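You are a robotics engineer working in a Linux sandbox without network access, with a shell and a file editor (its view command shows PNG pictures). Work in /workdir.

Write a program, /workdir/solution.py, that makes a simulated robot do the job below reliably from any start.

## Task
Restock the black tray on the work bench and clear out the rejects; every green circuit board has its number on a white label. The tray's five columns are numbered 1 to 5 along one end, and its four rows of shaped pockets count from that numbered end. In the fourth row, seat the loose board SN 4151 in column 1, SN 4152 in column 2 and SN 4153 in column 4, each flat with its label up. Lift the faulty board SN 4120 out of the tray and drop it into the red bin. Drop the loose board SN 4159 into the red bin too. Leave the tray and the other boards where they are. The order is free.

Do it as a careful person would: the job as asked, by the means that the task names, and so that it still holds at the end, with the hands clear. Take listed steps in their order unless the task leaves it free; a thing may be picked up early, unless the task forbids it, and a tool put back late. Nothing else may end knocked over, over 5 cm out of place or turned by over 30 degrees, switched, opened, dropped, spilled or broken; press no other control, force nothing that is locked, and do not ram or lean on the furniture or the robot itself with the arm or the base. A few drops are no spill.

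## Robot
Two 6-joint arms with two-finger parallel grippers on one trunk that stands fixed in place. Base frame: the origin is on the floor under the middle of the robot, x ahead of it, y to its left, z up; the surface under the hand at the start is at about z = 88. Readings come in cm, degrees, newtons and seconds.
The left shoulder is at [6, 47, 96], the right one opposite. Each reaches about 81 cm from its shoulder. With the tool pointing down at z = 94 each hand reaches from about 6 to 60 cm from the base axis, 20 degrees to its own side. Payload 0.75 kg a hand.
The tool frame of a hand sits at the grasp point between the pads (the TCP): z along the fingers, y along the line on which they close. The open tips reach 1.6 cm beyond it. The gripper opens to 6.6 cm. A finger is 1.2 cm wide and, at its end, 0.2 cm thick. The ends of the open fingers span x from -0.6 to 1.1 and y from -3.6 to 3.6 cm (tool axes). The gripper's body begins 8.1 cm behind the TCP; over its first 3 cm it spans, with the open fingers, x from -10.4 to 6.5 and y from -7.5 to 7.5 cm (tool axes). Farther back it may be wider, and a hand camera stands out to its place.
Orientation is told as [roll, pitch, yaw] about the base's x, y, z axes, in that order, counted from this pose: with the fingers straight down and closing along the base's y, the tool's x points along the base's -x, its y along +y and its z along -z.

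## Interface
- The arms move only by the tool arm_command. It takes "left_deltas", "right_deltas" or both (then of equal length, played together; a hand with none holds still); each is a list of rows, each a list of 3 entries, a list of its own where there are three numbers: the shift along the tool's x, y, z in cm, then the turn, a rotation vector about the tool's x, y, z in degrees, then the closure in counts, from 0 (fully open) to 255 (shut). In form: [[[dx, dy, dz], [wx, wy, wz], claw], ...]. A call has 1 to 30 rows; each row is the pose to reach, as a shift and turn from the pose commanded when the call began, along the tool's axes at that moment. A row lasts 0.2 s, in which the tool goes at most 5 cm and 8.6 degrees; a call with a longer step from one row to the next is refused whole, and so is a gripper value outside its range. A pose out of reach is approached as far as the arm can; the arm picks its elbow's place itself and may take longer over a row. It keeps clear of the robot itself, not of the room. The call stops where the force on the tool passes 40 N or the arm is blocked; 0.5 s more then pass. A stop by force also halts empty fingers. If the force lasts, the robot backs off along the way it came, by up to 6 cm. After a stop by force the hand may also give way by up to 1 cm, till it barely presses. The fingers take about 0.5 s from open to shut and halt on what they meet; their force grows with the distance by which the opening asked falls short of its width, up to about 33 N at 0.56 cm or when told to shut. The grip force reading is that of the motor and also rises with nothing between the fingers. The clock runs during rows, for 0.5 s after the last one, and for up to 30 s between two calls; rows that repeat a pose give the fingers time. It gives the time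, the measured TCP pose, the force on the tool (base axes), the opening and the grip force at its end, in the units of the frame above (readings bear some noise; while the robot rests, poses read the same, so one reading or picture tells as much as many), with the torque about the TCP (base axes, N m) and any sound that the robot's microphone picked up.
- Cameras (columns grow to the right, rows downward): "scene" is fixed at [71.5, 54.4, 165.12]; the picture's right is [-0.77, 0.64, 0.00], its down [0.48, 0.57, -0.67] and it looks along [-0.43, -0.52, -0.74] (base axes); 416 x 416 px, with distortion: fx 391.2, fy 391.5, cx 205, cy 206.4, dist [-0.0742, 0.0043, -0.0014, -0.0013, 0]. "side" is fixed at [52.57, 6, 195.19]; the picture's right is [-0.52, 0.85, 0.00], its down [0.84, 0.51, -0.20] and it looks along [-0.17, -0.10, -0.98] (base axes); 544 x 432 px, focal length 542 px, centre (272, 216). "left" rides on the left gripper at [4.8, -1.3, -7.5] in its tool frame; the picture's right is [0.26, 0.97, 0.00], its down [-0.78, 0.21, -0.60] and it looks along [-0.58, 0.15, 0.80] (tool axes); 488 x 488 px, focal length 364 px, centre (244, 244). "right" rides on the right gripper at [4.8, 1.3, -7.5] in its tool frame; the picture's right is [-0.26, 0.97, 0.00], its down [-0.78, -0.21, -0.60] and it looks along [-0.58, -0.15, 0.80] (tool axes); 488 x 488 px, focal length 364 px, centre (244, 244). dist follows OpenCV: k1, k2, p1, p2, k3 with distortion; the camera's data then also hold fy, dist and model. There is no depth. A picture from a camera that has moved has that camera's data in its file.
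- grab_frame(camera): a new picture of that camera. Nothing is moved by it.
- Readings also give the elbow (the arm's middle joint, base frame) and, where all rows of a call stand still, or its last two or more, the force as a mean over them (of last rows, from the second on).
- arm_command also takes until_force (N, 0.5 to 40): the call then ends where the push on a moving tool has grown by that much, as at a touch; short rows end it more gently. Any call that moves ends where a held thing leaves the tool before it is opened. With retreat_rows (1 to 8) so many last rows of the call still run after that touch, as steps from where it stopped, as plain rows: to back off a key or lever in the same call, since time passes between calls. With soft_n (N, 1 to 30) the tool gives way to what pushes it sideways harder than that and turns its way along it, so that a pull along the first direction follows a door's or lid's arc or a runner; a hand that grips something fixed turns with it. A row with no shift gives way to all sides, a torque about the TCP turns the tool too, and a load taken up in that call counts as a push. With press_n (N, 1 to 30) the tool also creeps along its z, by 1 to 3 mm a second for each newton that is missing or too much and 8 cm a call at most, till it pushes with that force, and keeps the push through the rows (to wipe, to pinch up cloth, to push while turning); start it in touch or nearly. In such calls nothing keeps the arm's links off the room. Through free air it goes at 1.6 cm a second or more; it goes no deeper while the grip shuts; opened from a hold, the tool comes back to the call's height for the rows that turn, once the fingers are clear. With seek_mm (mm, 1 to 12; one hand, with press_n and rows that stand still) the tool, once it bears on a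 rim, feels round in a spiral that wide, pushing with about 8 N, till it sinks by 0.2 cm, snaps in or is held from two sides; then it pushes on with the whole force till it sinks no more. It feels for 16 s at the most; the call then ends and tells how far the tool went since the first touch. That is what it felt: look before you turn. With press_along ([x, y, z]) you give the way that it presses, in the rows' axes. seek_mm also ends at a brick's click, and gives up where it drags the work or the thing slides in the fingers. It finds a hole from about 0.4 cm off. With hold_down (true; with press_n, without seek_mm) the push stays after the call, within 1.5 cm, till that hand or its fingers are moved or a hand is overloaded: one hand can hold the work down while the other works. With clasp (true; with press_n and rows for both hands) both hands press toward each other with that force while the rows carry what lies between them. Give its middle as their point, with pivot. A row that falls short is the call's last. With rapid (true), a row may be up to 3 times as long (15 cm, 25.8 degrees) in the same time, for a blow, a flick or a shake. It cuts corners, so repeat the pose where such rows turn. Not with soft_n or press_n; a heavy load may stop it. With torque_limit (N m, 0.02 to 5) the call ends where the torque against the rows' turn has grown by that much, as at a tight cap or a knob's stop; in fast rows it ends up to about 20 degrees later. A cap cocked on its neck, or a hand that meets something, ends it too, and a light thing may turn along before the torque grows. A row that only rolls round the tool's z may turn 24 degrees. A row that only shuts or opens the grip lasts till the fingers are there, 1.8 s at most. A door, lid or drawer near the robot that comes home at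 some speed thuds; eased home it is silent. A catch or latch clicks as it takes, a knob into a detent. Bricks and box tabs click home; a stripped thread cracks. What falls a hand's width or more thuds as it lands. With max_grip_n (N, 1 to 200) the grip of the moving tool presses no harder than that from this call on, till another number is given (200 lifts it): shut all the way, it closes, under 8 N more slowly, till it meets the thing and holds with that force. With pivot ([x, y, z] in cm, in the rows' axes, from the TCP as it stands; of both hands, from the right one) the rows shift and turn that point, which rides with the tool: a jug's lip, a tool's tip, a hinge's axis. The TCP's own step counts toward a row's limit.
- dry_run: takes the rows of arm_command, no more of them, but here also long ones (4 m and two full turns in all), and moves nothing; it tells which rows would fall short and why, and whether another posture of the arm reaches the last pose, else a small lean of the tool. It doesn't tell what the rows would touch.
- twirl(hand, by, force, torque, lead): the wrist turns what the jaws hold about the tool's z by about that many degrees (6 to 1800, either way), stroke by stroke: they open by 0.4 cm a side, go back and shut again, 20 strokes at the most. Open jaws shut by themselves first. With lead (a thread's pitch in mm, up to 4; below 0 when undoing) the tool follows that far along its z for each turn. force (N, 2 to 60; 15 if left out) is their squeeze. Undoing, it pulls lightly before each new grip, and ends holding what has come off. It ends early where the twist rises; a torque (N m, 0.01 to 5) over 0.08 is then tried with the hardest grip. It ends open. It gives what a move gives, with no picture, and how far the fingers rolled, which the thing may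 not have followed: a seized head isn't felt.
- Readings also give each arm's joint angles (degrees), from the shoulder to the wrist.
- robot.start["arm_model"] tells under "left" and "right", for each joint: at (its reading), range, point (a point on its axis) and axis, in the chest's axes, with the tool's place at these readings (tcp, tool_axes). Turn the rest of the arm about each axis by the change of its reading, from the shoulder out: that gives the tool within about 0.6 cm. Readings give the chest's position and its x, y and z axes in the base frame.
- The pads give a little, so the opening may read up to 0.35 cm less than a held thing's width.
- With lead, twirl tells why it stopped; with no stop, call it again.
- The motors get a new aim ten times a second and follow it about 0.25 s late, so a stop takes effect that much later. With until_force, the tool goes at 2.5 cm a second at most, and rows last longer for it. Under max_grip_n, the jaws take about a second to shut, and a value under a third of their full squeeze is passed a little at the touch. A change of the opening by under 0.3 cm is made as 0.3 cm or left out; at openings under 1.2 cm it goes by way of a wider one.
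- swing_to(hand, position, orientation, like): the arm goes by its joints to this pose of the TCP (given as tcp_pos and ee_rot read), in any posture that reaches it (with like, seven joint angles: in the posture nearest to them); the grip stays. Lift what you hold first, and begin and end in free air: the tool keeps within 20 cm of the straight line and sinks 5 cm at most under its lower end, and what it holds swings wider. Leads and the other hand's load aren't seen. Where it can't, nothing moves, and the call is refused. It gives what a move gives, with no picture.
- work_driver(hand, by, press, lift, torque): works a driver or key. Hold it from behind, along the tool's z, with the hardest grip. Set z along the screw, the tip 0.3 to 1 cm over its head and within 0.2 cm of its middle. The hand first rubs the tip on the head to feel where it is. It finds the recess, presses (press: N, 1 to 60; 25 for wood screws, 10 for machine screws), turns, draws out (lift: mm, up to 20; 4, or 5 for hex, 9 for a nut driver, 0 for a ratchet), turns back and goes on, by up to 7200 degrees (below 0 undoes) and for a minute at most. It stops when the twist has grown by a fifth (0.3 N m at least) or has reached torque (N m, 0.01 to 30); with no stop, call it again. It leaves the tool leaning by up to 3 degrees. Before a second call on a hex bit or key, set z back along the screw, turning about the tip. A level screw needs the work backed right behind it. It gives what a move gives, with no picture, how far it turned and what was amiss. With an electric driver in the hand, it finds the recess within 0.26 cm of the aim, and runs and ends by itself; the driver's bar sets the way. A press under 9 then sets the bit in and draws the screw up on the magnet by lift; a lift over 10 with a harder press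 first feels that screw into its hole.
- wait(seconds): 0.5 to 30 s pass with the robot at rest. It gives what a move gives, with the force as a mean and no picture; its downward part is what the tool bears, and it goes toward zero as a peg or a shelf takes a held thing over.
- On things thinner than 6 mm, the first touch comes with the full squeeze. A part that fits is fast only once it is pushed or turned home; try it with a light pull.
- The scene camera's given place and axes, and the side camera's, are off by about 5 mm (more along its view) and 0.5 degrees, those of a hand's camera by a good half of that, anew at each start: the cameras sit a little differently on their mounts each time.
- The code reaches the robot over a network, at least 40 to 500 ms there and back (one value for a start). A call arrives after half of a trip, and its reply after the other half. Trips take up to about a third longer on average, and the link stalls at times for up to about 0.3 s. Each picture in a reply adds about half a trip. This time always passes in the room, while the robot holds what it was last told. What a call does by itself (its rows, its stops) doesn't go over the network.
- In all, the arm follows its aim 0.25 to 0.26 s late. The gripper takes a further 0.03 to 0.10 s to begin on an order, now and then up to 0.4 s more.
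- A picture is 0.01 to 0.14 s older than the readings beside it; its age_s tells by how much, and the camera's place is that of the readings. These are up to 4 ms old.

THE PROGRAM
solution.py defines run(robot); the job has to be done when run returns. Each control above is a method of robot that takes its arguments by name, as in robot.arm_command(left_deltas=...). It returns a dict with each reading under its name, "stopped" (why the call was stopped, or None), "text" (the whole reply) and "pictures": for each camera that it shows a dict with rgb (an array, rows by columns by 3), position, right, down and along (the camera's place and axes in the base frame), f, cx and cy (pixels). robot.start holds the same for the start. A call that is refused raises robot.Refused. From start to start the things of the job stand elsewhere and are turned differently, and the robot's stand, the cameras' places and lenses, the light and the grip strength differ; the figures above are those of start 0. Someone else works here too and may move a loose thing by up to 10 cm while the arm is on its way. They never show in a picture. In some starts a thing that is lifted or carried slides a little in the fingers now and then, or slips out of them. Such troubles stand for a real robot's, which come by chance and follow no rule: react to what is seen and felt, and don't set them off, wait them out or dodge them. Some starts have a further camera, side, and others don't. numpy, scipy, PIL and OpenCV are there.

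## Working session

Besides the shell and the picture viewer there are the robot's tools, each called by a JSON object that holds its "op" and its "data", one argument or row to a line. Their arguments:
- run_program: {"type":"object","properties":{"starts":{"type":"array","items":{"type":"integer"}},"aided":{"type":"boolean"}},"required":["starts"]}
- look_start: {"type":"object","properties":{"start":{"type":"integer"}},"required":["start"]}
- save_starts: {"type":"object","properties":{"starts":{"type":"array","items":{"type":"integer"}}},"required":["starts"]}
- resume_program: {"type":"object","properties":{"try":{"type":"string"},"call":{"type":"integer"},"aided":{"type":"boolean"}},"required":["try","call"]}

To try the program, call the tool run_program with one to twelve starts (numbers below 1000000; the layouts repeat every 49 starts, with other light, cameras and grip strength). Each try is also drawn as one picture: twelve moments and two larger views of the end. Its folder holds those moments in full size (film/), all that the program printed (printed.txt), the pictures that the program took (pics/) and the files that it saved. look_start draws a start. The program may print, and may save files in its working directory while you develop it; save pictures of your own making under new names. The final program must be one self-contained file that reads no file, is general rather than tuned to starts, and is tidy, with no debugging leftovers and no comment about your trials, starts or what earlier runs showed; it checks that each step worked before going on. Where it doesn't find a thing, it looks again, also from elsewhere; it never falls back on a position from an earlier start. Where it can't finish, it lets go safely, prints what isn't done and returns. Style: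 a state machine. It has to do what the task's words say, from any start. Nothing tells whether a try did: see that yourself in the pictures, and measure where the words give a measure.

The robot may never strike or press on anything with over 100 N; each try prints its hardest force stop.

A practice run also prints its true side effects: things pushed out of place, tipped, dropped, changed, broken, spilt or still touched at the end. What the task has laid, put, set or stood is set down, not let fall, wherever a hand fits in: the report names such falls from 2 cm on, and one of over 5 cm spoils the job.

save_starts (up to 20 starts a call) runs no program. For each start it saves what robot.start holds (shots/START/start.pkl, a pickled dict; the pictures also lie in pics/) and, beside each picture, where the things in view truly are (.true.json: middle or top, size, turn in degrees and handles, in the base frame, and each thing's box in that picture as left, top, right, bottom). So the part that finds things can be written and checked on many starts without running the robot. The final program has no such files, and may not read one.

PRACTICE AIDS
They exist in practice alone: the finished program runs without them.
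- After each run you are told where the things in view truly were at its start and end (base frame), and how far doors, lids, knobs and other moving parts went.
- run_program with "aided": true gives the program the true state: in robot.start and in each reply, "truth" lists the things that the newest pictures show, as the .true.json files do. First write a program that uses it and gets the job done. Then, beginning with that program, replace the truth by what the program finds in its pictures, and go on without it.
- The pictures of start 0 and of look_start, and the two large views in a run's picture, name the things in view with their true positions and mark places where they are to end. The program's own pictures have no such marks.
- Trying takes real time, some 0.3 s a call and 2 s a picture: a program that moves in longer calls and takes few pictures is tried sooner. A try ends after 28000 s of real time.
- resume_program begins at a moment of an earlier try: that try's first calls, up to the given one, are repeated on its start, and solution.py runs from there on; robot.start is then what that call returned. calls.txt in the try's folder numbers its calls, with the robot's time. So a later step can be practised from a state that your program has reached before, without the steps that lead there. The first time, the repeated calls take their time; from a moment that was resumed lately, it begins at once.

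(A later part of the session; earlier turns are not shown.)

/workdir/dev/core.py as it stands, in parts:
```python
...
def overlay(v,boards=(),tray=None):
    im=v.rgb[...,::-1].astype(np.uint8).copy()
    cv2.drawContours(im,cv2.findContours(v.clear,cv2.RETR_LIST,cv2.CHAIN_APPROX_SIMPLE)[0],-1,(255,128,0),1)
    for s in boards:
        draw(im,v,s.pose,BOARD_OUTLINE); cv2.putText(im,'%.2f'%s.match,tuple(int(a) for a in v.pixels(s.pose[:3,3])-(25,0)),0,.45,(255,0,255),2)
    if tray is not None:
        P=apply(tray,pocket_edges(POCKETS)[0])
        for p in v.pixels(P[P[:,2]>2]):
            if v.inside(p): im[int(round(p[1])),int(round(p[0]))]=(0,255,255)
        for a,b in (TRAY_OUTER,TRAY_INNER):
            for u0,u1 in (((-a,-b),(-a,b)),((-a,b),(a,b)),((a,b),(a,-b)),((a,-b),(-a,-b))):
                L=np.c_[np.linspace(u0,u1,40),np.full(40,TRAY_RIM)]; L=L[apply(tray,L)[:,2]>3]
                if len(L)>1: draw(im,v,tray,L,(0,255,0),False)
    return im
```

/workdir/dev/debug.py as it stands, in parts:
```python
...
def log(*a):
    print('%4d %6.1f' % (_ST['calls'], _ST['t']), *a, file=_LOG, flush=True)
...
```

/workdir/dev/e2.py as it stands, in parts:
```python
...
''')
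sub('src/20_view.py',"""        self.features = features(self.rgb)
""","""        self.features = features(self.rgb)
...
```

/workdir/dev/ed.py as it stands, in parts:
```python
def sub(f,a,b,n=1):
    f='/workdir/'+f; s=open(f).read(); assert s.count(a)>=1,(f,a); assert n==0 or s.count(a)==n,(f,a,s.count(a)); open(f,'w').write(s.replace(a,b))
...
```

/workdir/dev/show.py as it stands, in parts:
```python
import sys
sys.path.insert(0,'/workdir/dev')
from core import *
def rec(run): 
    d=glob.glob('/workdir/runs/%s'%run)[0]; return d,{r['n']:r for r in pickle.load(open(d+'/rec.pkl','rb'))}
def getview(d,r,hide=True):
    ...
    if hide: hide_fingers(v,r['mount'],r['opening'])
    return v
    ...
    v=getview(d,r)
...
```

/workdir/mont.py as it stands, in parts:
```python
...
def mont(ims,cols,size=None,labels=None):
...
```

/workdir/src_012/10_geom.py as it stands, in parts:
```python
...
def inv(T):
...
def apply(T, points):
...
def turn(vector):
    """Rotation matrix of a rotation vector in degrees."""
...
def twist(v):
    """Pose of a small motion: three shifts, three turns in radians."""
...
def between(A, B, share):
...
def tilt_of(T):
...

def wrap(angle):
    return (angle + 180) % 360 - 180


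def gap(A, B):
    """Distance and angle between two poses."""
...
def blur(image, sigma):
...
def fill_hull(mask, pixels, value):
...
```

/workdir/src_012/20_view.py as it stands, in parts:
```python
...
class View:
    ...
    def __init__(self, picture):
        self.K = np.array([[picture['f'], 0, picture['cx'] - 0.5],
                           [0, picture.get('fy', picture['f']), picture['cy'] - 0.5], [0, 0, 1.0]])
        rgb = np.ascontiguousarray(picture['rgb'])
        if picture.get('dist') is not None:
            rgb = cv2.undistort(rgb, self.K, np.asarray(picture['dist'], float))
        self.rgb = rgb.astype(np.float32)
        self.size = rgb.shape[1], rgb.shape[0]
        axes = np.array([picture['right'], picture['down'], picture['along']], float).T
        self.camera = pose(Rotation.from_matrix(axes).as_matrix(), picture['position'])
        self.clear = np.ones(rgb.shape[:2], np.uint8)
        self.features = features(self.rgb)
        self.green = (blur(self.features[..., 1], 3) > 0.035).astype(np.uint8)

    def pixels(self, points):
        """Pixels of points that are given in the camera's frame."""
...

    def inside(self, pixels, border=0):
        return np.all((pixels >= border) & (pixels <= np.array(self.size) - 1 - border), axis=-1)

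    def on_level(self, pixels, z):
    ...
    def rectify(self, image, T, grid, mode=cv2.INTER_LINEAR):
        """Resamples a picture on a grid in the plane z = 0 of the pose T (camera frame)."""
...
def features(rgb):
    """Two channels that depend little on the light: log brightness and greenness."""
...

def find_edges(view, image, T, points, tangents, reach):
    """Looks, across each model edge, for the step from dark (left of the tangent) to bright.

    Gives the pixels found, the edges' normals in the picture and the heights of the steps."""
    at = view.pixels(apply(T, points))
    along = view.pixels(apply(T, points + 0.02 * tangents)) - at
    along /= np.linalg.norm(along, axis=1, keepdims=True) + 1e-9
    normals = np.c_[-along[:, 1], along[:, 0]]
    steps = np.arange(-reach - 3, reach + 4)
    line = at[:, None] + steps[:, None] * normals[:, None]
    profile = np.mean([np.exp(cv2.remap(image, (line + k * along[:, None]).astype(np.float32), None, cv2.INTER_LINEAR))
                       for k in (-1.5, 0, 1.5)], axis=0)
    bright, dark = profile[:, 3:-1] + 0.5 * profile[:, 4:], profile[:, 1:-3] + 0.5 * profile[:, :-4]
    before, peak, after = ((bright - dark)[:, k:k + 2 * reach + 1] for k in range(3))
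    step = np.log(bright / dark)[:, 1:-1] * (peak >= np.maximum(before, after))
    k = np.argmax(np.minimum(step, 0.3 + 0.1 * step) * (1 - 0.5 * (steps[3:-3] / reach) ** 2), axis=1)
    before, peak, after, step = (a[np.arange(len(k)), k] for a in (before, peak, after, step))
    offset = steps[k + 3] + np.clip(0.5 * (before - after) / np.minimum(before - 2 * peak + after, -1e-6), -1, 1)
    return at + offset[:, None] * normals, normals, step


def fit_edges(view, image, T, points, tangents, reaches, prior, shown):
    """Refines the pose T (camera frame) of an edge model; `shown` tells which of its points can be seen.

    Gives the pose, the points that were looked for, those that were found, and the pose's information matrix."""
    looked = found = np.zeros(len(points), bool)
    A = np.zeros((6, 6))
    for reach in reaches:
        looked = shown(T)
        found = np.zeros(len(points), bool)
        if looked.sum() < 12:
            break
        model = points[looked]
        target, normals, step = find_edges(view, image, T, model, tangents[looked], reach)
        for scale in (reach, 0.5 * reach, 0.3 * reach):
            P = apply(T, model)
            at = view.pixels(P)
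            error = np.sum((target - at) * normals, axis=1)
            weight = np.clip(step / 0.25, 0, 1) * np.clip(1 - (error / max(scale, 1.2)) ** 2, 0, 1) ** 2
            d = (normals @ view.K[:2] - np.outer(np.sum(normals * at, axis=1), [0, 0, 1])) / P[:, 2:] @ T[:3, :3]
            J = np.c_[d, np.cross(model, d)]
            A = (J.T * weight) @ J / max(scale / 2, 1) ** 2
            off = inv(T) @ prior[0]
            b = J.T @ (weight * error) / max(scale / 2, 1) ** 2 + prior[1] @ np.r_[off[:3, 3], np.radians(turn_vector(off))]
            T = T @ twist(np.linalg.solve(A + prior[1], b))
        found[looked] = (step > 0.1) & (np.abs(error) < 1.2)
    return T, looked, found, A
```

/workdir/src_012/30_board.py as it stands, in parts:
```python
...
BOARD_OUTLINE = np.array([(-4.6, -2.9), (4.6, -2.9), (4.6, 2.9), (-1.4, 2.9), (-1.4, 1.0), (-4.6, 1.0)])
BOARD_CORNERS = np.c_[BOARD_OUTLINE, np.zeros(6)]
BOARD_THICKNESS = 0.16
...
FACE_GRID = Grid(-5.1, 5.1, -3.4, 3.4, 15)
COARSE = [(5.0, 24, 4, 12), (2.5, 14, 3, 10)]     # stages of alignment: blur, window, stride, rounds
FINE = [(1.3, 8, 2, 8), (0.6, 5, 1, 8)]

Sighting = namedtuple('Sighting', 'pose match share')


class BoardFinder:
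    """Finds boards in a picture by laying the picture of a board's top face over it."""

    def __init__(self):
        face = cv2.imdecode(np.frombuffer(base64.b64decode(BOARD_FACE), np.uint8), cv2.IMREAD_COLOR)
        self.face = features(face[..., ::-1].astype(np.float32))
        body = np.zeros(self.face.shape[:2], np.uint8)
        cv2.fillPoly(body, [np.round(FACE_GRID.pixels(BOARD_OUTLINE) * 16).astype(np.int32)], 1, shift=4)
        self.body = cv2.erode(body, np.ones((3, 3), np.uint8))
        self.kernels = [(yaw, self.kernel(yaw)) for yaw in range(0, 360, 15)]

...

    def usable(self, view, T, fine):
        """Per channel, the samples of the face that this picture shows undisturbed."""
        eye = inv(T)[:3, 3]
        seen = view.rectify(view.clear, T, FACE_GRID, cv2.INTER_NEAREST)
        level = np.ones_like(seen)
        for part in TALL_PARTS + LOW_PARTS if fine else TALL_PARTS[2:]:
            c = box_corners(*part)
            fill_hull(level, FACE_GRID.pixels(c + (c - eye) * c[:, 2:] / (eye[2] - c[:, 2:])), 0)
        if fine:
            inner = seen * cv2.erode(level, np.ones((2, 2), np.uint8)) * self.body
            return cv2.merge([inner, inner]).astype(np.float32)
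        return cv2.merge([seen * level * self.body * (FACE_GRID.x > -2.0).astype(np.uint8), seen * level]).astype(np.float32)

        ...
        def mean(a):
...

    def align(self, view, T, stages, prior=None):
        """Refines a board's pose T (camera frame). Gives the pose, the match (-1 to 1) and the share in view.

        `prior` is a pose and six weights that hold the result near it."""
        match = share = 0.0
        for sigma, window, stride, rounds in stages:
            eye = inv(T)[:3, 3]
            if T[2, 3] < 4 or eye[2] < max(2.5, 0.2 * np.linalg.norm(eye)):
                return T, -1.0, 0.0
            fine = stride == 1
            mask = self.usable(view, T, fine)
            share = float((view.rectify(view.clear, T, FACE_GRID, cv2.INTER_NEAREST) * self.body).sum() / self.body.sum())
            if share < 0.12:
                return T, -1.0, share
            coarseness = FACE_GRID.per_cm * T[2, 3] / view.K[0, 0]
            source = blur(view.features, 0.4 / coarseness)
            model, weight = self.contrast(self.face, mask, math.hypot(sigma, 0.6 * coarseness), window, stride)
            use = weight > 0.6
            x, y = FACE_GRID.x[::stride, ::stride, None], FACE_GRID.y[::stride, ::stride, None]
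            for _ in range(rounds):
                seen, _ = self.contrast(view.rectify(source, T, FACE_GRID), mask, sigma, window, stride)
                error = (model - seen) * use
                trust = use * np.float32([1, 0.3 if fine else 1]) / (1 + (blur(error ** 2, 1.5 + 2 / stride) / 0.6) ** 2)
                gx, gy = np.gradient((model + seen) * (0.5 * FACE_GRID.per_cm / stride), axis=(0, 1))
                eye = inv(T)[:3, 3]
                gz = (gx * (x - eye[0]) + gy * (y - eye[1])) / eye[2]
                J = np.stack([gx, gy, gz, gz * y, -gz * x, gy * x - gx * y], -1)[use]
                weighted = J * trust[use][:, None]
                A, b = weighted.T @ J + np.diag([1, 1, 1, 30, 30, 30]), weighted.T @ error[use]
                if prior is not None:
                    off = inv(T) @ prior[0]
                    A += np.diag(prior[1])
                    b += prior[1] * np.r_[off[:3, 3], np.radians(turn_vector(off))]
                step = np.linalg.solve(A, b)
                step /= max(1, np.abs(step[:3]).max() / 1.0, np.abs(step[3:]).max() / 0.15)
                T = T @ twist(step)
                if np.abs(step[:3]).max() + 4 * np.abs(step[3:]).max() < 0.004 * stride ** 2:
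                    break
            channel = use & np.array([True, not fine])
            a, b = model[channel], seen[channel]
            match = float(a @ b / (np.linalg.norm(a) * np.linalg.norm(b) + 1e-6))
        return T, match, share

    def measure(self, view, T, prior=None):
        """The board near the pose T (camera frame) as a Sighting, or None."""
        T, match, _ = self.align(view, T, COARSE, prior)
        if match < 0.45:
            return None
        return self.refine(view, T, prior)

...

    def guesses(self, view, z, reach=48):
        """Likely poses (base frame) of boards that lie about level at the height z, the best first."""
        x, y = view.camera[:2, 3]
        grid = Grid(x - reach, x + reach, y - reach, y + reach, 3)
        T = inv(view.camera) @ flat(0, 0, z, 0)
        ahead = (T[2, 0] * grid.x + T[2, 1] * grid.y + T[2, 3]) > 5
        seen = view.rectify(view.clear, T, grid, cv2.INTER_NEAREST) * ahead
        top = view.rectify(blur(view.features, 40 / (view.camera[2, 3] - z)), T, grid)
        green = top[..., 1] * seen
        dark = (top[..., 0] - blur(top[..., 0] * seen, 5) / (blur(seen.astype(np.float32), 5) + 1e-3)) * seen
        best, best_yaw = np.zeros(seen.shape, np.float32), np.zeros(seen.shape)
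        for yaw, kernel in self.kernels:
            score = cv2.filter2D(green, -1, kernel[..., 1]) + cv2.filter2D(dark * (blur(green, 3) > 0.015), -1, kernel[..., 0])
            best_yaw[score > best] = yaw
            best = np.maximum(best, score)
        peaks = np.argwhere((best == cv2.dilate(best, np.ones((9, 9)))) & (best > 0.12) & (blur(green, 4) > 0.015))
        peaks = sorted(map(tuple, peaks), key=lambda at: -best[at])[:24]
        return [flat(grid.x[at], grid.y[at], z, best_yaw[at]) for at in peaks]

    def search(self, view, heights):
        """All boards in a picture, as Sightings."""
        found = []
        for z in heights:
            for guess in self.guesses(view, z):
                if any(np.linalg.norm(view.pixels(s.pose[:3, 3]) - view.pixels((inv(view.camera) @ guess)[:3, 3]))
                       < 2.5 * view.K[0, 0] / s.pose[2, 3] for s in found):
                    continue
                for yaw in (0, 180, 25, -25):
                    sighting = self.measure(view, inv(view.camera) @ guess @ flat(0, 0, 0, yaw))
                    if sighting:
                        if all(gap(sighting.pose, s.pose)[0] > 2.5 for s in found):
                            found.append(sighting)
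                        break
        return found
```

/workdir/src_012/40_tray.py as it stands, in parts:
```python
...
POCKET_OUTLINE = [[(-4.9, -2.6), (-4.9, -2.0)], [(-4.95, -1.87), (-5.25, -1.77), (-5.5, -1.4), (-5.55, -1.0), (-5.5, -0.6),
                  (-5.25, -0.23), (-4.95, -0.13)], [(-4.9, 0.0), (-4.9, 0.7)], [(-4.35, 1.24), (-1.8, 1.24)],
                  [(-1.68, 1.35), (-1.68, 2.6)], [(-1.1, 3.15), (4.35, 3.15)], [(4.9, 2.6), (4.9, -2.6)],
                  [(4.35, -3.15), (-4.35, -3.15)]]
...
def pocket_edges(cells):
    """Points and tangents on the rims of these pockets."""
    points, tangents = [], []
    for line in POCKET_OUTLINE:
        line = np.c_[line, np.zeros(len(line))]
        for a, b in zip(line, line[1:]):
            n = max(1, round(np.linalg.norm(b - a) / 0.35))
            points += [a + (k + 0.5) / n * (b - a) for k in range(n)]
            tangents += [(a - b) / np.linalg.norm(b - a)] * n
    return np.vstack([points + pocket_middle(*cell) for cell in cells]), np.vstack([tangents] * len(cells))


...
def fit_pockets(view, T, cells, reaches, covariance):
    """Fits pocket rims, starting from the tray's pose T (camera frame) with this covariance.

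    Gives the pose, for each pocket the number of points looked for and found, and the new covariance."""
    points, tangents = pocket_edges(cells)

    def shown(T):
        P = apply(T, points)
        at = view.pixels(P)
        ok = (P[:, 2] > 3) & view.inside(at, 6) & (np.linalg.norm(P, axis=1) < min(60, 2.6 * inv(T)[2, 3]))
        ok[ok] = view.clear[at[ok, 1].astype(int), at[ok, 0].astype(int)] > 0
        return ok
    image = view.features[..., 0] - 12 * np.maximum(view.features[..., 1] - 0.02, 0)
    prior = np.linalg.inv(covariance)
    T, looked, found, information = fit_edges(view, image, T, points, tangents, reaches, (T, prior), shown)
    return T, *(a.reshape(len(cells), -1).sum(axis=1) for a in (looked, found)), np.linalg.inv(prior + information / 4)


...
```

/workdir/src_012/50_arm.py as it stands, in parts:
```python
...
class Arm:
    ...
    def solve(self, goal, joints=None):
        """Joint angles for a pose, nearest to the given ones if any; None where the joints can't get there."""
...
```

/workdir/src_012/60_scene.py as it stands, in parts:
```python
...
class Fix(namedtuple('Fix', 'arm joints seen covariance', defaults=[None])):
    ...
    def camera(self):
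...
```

View /workdir/v/a.png

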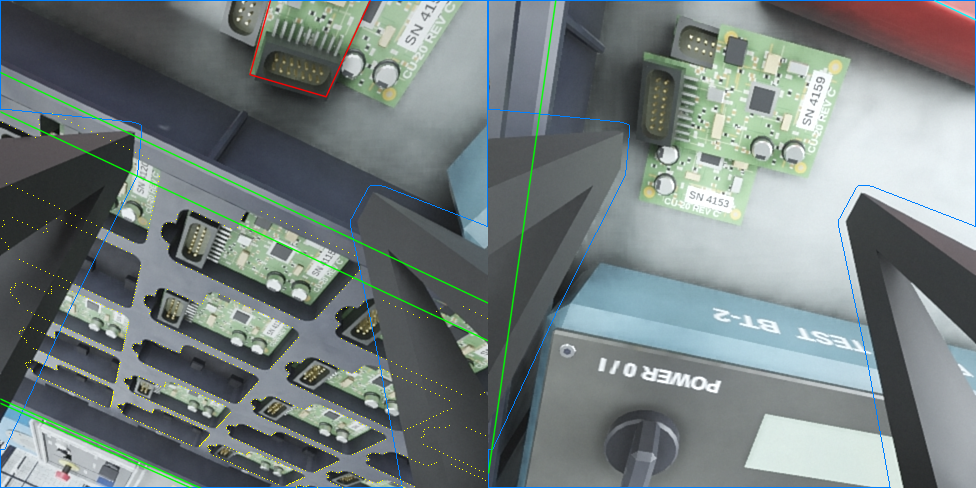

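```bash
cd /workdir && cat > dev/e1.py <<'E'
from ed import *
sub('src/10_geom.py','''def wrap(angle):''','''def upturned(T):
    return T[2, 2] < 0


def wrap(angle):''')
sub('src/20_view.py','''        self.green = (blur(self.features[..., 1], 3) > 0.035).astype(np.uint8)
''','''        self.green = (blur(self.features[..., 1], 3) > 0.035).astype(np.uint8)
        self.yellow, self.plain = yellowness(self.rgb)
''')
sub('src/20_view.py','''    def inside(self, pixels, border=0):
        return np.all((pixels >= border) & (pixels <= np.array(self.size) - 1 - border), axis=-1)
''','''    def shows(self, points):
        """Which of these points (camera frame) are well inside the picture and not behind the fingers."""
        at = self.pixels(points)
        shown = (points[:, 2] > 3) & np.all((at >= 6) & (at <= np.array(self.size) - 7), axis=1)
        shown[shown] = self.clear[at[shown, 1].astype(int), at[shown, 0].astype(int)] > 0
        return shown
''')
sub('src/20_view.py','''def find_edges(''','''def yellowness(rgb):
    """The logarithm of how yellow a picture is, and where it is as smooth and as yellow as the back of a board."""
    r, g, b = cv2.split(blur(rgb, 0.8))
    yellow, total = np.minimum(r, g) - b, r + g + b + 90
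    smooth = cv2.morphologyEx(np.log(total), cv2.MORPH_GRADIENT, np.ones((5, 5), np.uint8)) < 0.1
    plain = smooth & (yellow > 0.02 * total) & (yellow < 0.15 * total) & (g > 0.8 * r)
    plain = cv2.morphologyEx(plain.astype(np.uint8), cv2.MORPH_OPEN, np.ones((9, 9), np.uint8))
    return np.log(np.maximum(yellow + 40, 25)), cv2.dilate(plain, np.ones((7, 7), np.uint8))


def edge_points(lines, spacing):
    """Points and tangents along these lines of the plane z = 0."""
    points, tangents = [], []
    for line in lines:
        line = np.c_[line, np.zeros(len(line))]
        for a, b in zip(line, line[1:]):
            n = max(1, round(np.linalg.norm(b - a) / spacing))
            points += [a + (k + 0.5) / n * (b - a) for k in range(n)]
            tangents += [(b - a) / np.linalg.norm(b - a)] * n
    return np.array(points), np.array(tangents)


def find_edges(''')
between('src/40_tray.py','''    points, tangents = [], []
    for line in POCKET_OUTLINE''','''    return np.vstack([points +''','''    points, tangents = edge_points(POCKET_OUTLINE, 0.35)
''')
sub('src/40_tray.py','np.vstack([tangents] * len(cells))','np.vstack([-tangents] * len(cells))')
between('src/40_tray.py','''        at = view.pixels(P)
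        ok =''','''    image = view''','''        return view.shows(P) & (np.linalg.norm(P, axis=1) < min(60, 2.6 * inv(T)[2, 3]))
''')
sub('src/30_board.py','''Sighting = namedtuple('Sighting', 'pose match share')

''','''Sighting = namedtuple('Sighting', 'pose match share')


def shows_back(T):
    """Whether a board at this pose (camera frame) has its back to the camera."""
    return inv(T)[2, 3] < 0

''')
sub('src/30_board.py','''    """Finds boards in a picture by laying the picture of a board's top face over it."""
''','''    """Finds boards in a picture: a top face by laying a picture of it over it, a plain back by its outline."""
''')
sub('src/30_board.py','''    def usable(self''','''    def share(self, view, mask, T):
        """How much of a board at the pose T (camera frame) lies in this mask of the picture."""
        return float((view.rectify(mask, T, FACE_GRID, cv2.INTER_NEAREST) * self.body).sum() / self.body.sum())

    def usable(self''')
sub('src/30_board.py','''            share = float((view.rectify(view.clear, T, FACE_GRID, cv2.INTER_NEAREST) * self.body).sum() / self.body.sum())
''','''            share = self.share(view, view.clear, T)
''')
between('src/30_board.py','''    def measure(self''','''    def guesses(''','''    def fit_back(self, view, T, reaches, doubt):
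        """The back of a board near the pose T (camera frame), which is uncertain by `doubt` cm; or None."""
        points, tangents = edge_points([np.vstack([BOARD_OUTLINE, BOARD_OUTLINE[:1]])], 0.3)
        points[:, 2] = -BOARD_THICKNESS / 2
        prior = T, np.diag(1 / (doubt * np.array([1, 1, 1, 0.15, 0.15, 0.15])) ** 2)
        T, looked, found, _ = fit_edges(view, view.yellow, T, points, tangents, reaches, prior, lambda T: view.shows(apply(T, points)))
        share = self.share(view, view.clear, T)
        if found.sum() < 20 or share < 0.12 or not shows_back(T):
            return None
        match = found.sum() / looked.sum() * self.share(view, view.clear * view.plain, T) / share
        return Sighting(T, match, share) if match > 0.55 else None

    def measure(self, view, T):
        """The board near the pose T (camera frame) as a Sighting, or None."""
        if shows_back(T):
            return self.fit_back(view, T, (20, 12, 7, 4, 3), 1.0)
        T, match, _ = self.align(view, T, COARSE)
        return self.refine(view, T) if match > 0.45 else None

    def refine(self, view, T):
        if shows_back(T):
            return self.fit_back(view, T, (10, 6, 4, 3), 0.25)
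        T, match, share = self.align(view, T, FINE)
        return Sighting(T, match, share) if match > 0.55 else None

    def outline_guesses(self, view, patch, mirror):
        """The poses (camera frame) at which a board's outline fills a patch; `mirror` is -1 for its top face."""
        model = np.c_[FACE_GRID.x[self.body > 0], FACE_GRID.y[self.body > 0]][::17]
        pixels = np.argwhere(patch)[:, ::-1]
        rounded = np.linalg.inv(np.linalg.cholesky(np.cov(model.T)))
        stretched = np.linalg.cholesky(np.cov(pixels.T) + np.eye(2))

        def placed(points, yaw):
            A = stretched @ turn((0, 0, yaw))[:2, :2] @ np.diag([1, mirror]) @ rounded
            return pixels.mean(axis=0) + (points - model.mean(axis=0)) @ A.T

        def cover(yaw):
            return cv2.remap(patch, placed(model, yaw)[None].astype(np.float32), None, cv2.INTER_NEAREST).sum()
        best = max(range(0, 360, 5), key=cover)
        for yaw in best, max(range(best + 135, best + 225, 5), key=cover):
            _, turns, shifts, _ = cv2.solvePnPGeneric(BOARD_CORNERS, placed(BOARD_OUTLINE, yaw), view.K, None, flags=cv2.SOLVEPNP_IPPE)
            yield from (twist(np.r_[shift.ravel(), vector.ravel()]) for vector, shift in zip(turns, shifts))

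    def search_patches(self, view, mask, mirror, found):
        """Boards at any tilt that fill the largest patches of a mask, apart from those already found."""
        mask = mask * view.clear
        for sighting in found:
            fill_hull(mask, view.pixels(apply(sighting.pose, BOARD_CORNERS)), 0)
        mask = cv2.morphologyEx(mask, cv2.MORPH_OPEN, np.ones((11, 11), np.uint8))
        count, labels, stats, _ = cv2.connectedComponentsWithStats(mask)
        for label in sorted(range(1, count), key=lambda label: -stats[label, cv2.CC_STAT_AREA])[:3]:
            if stats[label, cv2.CC_STAT_AREA] > 1500:
                guesses = self.outline_guesses(view, (labels == label).astype(np.uint8), mirror)
                sightings = [self.measure(view, T) for T in guesses if np.isfinite(T).all() and 8 < T[2, 3] < 50]
                best = max(filter(None, sightings), key=lambda sighting: sighting.match * sighting.share ** 0.3, default=None)
                if best and best.match > 0.7 and best.share > 0.65:
                    yield best

''')
sub('src/30_board.py','''    def align(self, view, T, stages, prior=None):
        """Refines a board's pose T (camera frame). Gives the pose, the match (-1 to 1) and the share in view.

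        `prior` is a pose and six weights that hold the result near it."""
''','''    def align(self, view, T, stages):
        """Refines a top face's pose T (camera frame). Gives the pose, the match (-1 to 1) and the share in view."""
''')
between('src/30_board.py','''                A, b = weighted.T''','''                step /= max(1''','''                step = np.linalg.solve(weighted.T @ J + np.diag([1, 1, 1, 30, 30, 30]), weighted.T @ error[use])
''')
sub('src/30_board.py','''        found = []
        for z in heights:''','''        found = list(self.search_patches(view, view.plain, 1, []))
        for z in heights:''')
sub('src/30_board.py','''                        break
        return found''','''                        break
        patches = cv2.morphologyEx(view.green, cv2.MORPH_CLOSE, np.ones((15, 15), np.uint8))
        return found + [sighting for sighting in self.search_patches(view, patches, -1, found)
                        if all(gap(sighting.pose, s.pose)[0] > 2.5 for s in found)]''')
sub('dev/core.py','if v.inside(p):','if 0<=p[0]<487 and 0<=p[1]<487:')
E
cd dev && python3 e1.py && cd .. && grep -n "prior\|inside(" src/[3-7]*.py | head -20
cat > dev/t33.py <<'E'
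from t29 import *
F=BoardFinder()
for s,p in cases:
    d,R,o=best(s,p,40)
    res=[]
    for _,n,t in o:
        r=R[n]
        if r['load'] is not None or r['state'] not in ('seek','search','inspect'): continue
        v=getview(d,r); t0=time.time()
        S=F.search(v,r['bench']+np.array([.16,3.85,7.55]))
        Ts=[(v.camera@x.pose,x) for x in S]
        near=[(T,x) for T,x in Ts if np.linalg.norm(apply(T,(0,0,.52))-t['centre'])<2.5 and abs(tilt_of(T)-t['tilt'])<40]
        res.append('%d:'%n+(' '.join('%.2f/%.2f d%s t%d'%(x.match,x.share,(apply(T,(0,0,.52))-t['centre']).round(1),tilt_of(T)) for T,x in near) or '-'))
        if len(res)>=7: break
    print(s,p,t['tilt'],' | '.join(res),'%.1fs'%(time.time()-t0))
E
python3 dev/t33.py
```

```text
src/30_board.py:118:        prior = T, np.diag(1 / (doubt * np.array([1, 1, 1, 0.15, 0.15, 0.15])) ** 2)
src/30_board.py:119:        T, looked, found, _ = fit_edges(view, view.yellow, T, points, tangents, reaches, prior, lambda T: view.shows(apply(T, points)))
src/40_tray.py:58:    prior = np.linalg.inv(covariance)
src/40_tray.py:59:    T, looked, found, information = fit_edges(view, image, T, points, tangents, reaches, (T, prior), shown)
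src/40_tray.py:60:    return T, *(a.reshape(len(cells), -1).sum(axis=1) for a in (looked, found)), np.linalg.inv(prior + information / 4)
2 (33.8, -29.8, 88.5) 176 58:0.99/1.00 d[ 0.4 -0.1  0.2] t175 | 54:0.99/1.00 d[ 0.4 -0.1  0.2] t175 | 134:0.99/1.00 d[ 0.4 -0.1  0.3] t174 | 55:0.99/1.00 d[ 0.4 -0.   0.2] t175 | 60:- | 57:0.99/1.00 d[0.4 0.  0.3] t175 | 79:0.99/1.00 d[ 0.4 -0.2  0.3] t175 1.7s
15 (41.2, 23.5, 88.5) 176 137:1.00/0.90 d[ 0.1 -0.4  0.2] t175 | 71:0.98/1.00 d[ 0.2 -0.4  0.3] t175 | 70:0.99/0.98 d[ 0.1 -0.5  0.5] t175 | 53:- | 62:- | 147:0.99/1.00 d[ 0.2 -0.3  0.2] t172 | 143:0.99/1.00 d[ 0.1 -0.3  0.5] t173 3.6s
23 (49, 27.8, 88.5) 176 146:1.00/0.98 d[ 0.2  0.1 -0.3] t174 | 147:1.00/0.92 d[ 0.2  0.1 -0.2] t174 | 59:0.98/1.00 d[ 0.3 -0.1  0. ] t175 | 68:0.98/1.00 d[ 0.3 -0.1  0. ] t175 | 67:0.98/0.95 d[ 0.1 -0.1 -0.1] t174 | 58:0.98/1.00 d[ 0.1 -0.2  0.1] t174 | 50:- 2.2s
27 (43.4, -34, 88.5) 176 78:1.00/1.00 d[-0.3  0.   0.4] t175 | 69:1.00/1.00 d[-0.3  0.   0.4] t175 | 87:1.00/1.00 d[-0.4 -0.   0.4] t175 | 61:0.99/1.00 d[-0.2  0.   0.4] t175 | 86:1.00/1.00 d[-0.3  0.1  0.6] t176 | 58:- | 77:1.00/1.00 d[-0.2  0.2  0.6] t176 1.8s
33 (33.1, 11.7, 88.5) 176 167:1.00/1.00 d[-0.   0.1  0.1] t175 | 163:1.00/1.00 d[ 0.2 -0.2 -0.8] t169 | 164:- | 166:0.72/1.00 d[ 0.3 -1.4 -0.7] t152 | 169:- | 176:0.79/0.99 d[ 0.3 -0.7 -0.8] t158 3.6s
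33 (44.9, 20.8, 88.5) 176 168:0.99/1.00 d[ 0.1  0.1 -0.1] t175 | 164:0.99/1.00 d[0.1 0.  0. ] t176 | 25:0.99/0.93 d[ 0.  -0.   0.1] t175 | 170:0.98/1.00 d[0.1 0.1 0.1] t176 | 180:0.98/1.00 d[-0.   0.3  0.4] t176 | 163:0.99/1.00 d[0.  0.  0.1] t175 | 166:- 1.2s
12 (43.4, -37.9, 88.5) 176 148:0.99/0.95 d[ 0.4  0.3 -0.1] t174 | 143:- | 156:0.99/1.00 d[ 0.4  0.2 -0.2] t176 | 144:- | 150:- | 152:- 2.1s
2 (44.3, 26.8, 89.2) 172 127:0.95/0.96 d[ 0.2 -0.1  0.2] t172 | 33:0.97/0.97 d[ 0.3 -0.1  0.2] t168 | 32:0.95/1.00 d[ 0.2 -0.1  0.3] t171 | 38:- | 35:0.98/1.00 d[ 0.1 -0.1  0.3] t170 | 126:0.97/1.00 d[ 0.1 -0.1  0.4] t172 | 133:0.99/1.00 d[ 0.1 -0.1  0.4] t172 2.1s
36 (40.4, 31.3, 89.9) 15 40:0.93/1.00 d[ 0.6 -0.  -0.1] t15 | 133:0.93/1.00 d[ 0.7 -0.  -0.1] t15 | 37:0.93/1.00 d[ 0.6 -0.  -0.1] t15 | 52:0.93/1.00 d[ 0.6 -0.  -0.1] t15 | 49:0.93/1.00 d[ 0.6 -0.  -0.2] t15 | 46:0.93/1.00 d[ 0.6 -0.  -0.1] t15 | 34:0.93/1.00 d[ 0.6 -0.1 -0.1] t15 1.1s
9 (39.9, 20.5, 89.1) 180 135:0.98/0.91 d[0.  0.4 0.1] t179 | 136:0.98/1.00 d[0.1 0.4 0.1] t179 | 36:0.98/0.91 d[0.  0.4 0.1] t179 | 127:- | 28:- | 30:- | 129:0.97/0.98 d[0.  0.5 0.2] t178 1.6s
36 (35, 26.2, 90.9) 132 132:0.73/1.00 d[ 0.6  0.2 -0. ] t127 | 134:0.72/1.00 d[0.7 0.2 0.1] t127 | 136:- | 139:0.76/1.00 d[ 0.7  0.2 -0.2] t128 | 140:- | 146:- 3.7s
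14 (40.2, 18.7, 90.9) 66 183:- | 170:- | 137:- | 144:- | 194:- | 184:- | 186:- 1.0s
```

```bash
cd /workdir && cat > dev/t34.py <<'E'
from show import *
F=BoardFinder(); ims=[];labs=[]
for s,n in ((12,143),(12,144),(12,150),(33,166),(33,164),(36,132),(36,136),(36,140),(14,170),(14,137),(14,144),(14,184)):
    d,R=rec('012_start%d'%s); r=R[n]; v=getview(d,r)
    S=F.search(v,r['bench']+np.array([.16,3.85,7.55]))
    ims.append(cv2.resize(overlay(v,S),(400,400),interpolation=cv2.INTER_AREA)); labs.append('%d p%d %s'%(s,n,r['state']))
cv2.imwrite('v/a.png',mont(ims,4,labels=labs))
E
python3 dev/t34.py
```

```text
(no output)
```

View /workdir/v/a.png

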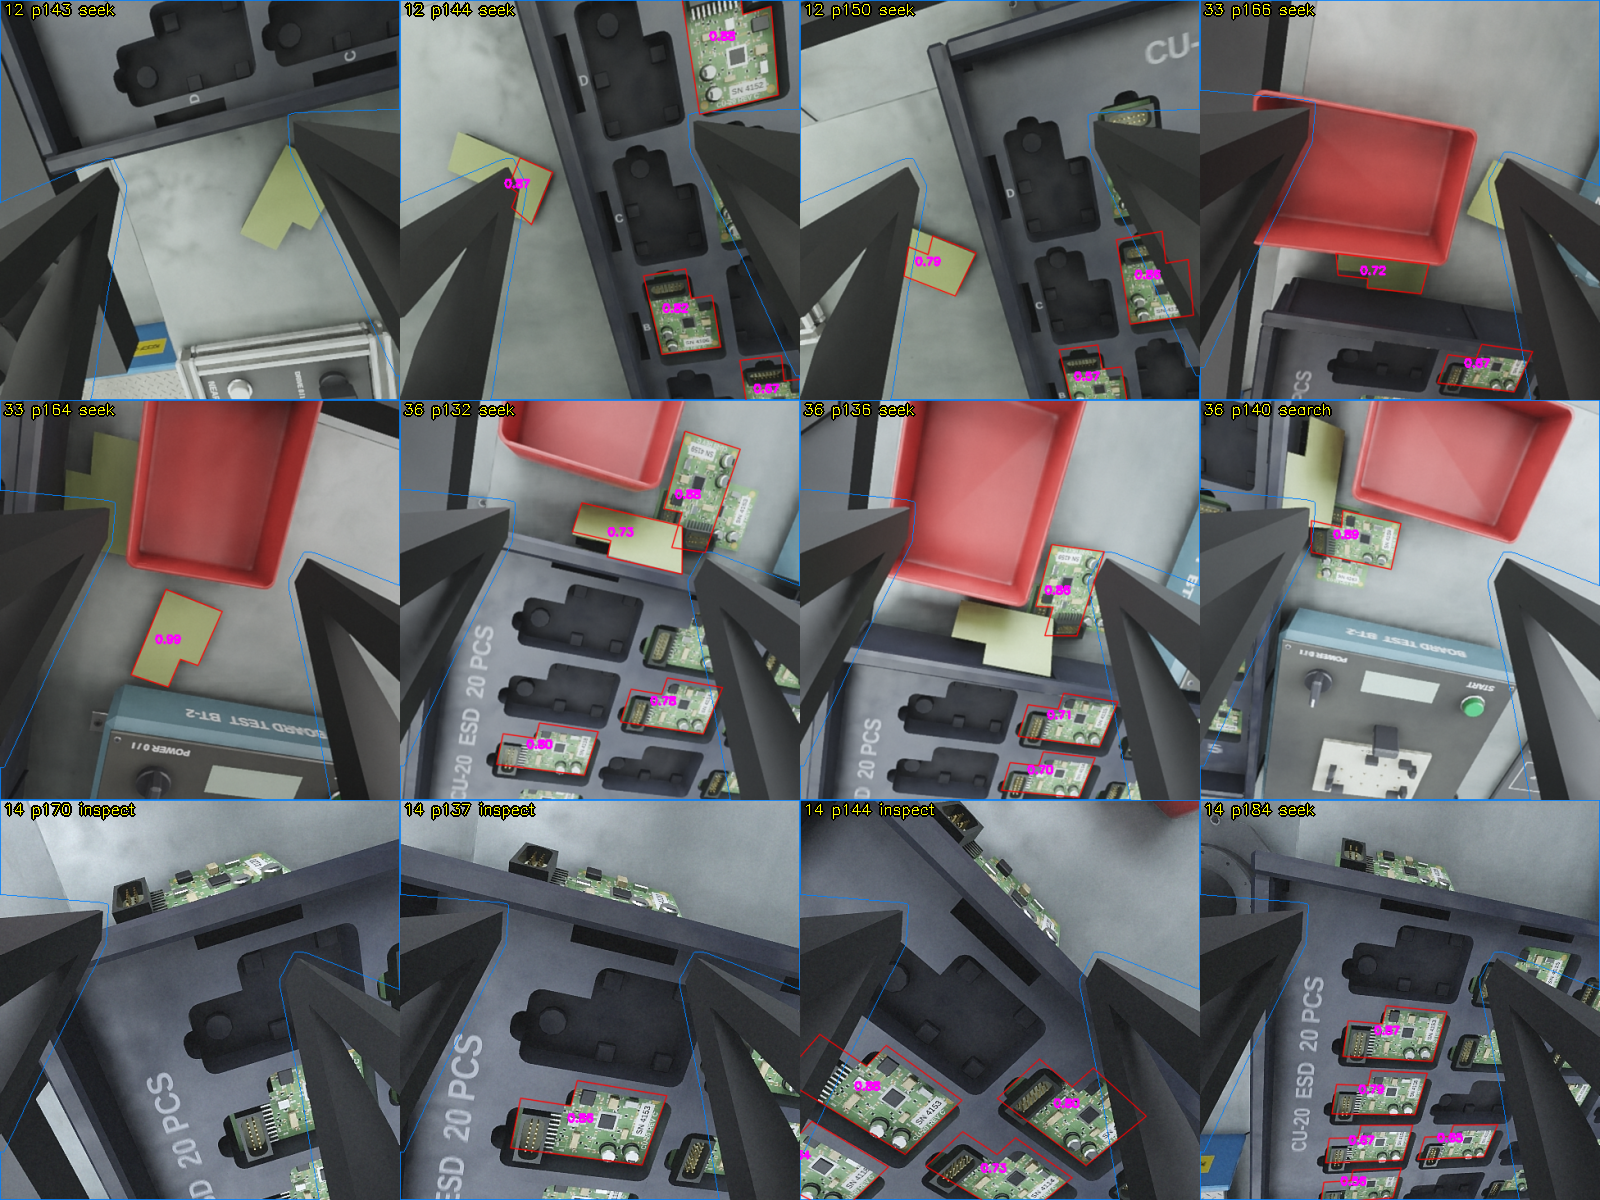

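```bash
cd /workdir && cat > dev/t35.py <<'E'
from show import *
for d in sorted(glob.glob('/workdir/runs/01[012]_*')):
    d,R=rec(os.path.basename(d)); out={}
    for n,r in R.items():
        if r['state']=='calibrate' and n>12:
            v=getview(d,r); a,g,b=cv2.split(blur(v.rgb,2)); t=a+g+b
            m=(v.clear>0)&(t>330)&(np.abs(a-g)<0.05*t)&(np.abs(b-g)<0.08*t)&(v.green==0)
            if m.sum()>20000:
                y=((np.minimum(a,g)-b)/(t+90))[m]; out.setdefault(r['arm'][0],[]).append((np.percentile(y,50),np.percentile(y,95),(v.plain*v.clear).sum()))
    print(os.path.basename(d),{k:np.max(o,axis=0).round(3).tolist() for k,o in out.items()})
E
python3 dev/t35.py; cat > dev/t36.py <<'E'
from show import *
d,R=rec('012_start36'); v=getview(d,R[136])
for p in ((200,270),(230,290),(270,310),(280,320),(250,280)): print(blur(v.rgb,2)[p[1],p[0]], v.plain[p[1],p[0]])
E
python3 dev/t36.py
```

```text
010_start13 {'r': [-0.004, 0.011, 0.0], 'l': [-0.023, -0.003, 0.0]}
010_start16 {'r': [0.001, 0.014, 0.0], 'l': [0.019, 0.03, 46866.0]}
010_start17 {'r': [0.01, 0.021, 338.0], 'l': [0.005, 0.022, 0.0]}
010_start18 {'r': [-0.002, 0.013, 0.0], 'l': [0.018, 0.031, 33416.0]}
010_start19 {'r': [-0.032, -0.009, 0.0], 'l': [0.008, 0.018, 0.0]}
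010_start20 {'l': [-0.011, 0.013, 0.0], 'r': [-0.008, 0.024, 0.0]}
010_start21 {'r': [-0.013, -0.0, 0.0], 'l': [0.006, 0.018, 0.0]}
010_start22 {'r': [0.001, 0.014, 186.0], 'l': [0.008, 0.025, 0.0]}
010_start4 {'r': [0.014, 0.021, 2935.0], 'l': [0.005, 0.023, 14928.0]}
010_start5 {'r': [-0.001, 0.011, 138.0], 'l': [0.005, 0.02, 447.0]}
010_start8 {'r': [0.005, 0.012, 0.0], 'l': [-0.001, 0.017, 0.0]}
010_start9 {'r': [0.017, 0.023, 5424.0], 'l': [0.01, 0.023, 2261.0]}
011_start24 {'r': [-0.023, 0.001, 0.0], 'l': [-0.031, -0.011, 0.0]}
011_start25 {'r': [0.005, 0.016, 0.0], 'l': [0.013, 0.026, 31272.0]}
011_start26 {'r': [-0.017, -0.002, 0.0], 'l': [-0.001, 0.021, 0.0]}
011_start27 {'r': [-0.016, -0.002, 0.0], 'l': [0.006, 0.018, 0.0]}
011_start28 {'r': [-0.019, 0.006, 0.0], 'l': [-0.015, 0.012, 0.0]}
011_start29 {'r': [0.01, 0.021, 0.0], 'l': [0.021, 0.036, 80345.0]}
011_start30 {'r': [0.001, 0.015, 0.0], 'l': [-0.0, 0.023, 0.0]}
011_start33 {'r': [-0.01, 0.003, 0.0], 'l': [0.001, 0.018, 0.0]}
011_start34 {'r': [-0.013, 0.011, 0.0], 'l': [-0.008, 0.01, 0.0]}
011_start35 {'r': [-0.015, 0.004, 0.0], 'l': [-0.017, 0.009, 0.0]}
011_start37 {'r': [-0.012, 0.005, 0.0], 'l': [-0.002, 0.014, 0.0]}
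011_start39 {'r': [0.01, 0.028, 0.0], 'l': [0.003, 0.02, 0.0]}
012_start0 {'r': [0.011, 0.02, 0.0], 'l': [-0.012, 0.009, 0.0]}
012_start12 {'r': [-0.005, 0.005, 0.0], 'l': [0.017, 0.031, 8294.0]}
012_start14 {'r': [-0.018, -0.0, 0.0], 'l': [-0.027, -0.004, 0.0]}
012_start15 {'r': [-0.011, 0.008, 0.0], 'l': [-0.002, 0.012, 0.0]}
012_start2 {'r': [0.01, 0.021, 452.0], 'l': [0.003, 0.021, 0.0]}
012_start23 {'r': [0.001, 0.014, 0.0], 'l': [-0.004, 0.014, 0.0]}
012_start27 {'r': [-0.015, -0.002, 0.0], 'l': [0.006, 0.018, 0.0]}
012_start31 {'r': [-0.025, -0.0, 0.0], 'l': [-0.012, 0.011, 0.0]}
012_start33 {'r': [-0.01, 0.003, 0.0], 'l': [0.001, 0.018, 0.0]}
012_start36 {'r': [-0.003, 0.013, 0.0], 'l': [-0.013, 0.007, 90.0]}
012_start6 {'r': [0.001, 0.015, 0.0], 'l': [0.005, 0.02, 0.0]}
012_start9 {'r': [0.017, 0.027, 4562.0], 'l': [0.01, 0.023, 2770.0]}
[141.04 142.44  98.66] 1
[187.01 195.86 160.87] 1
[212.68 221.55 199.92] 0
[212.01 221.19 199.59] 0
[166.44 175.14 135.75] 1
```

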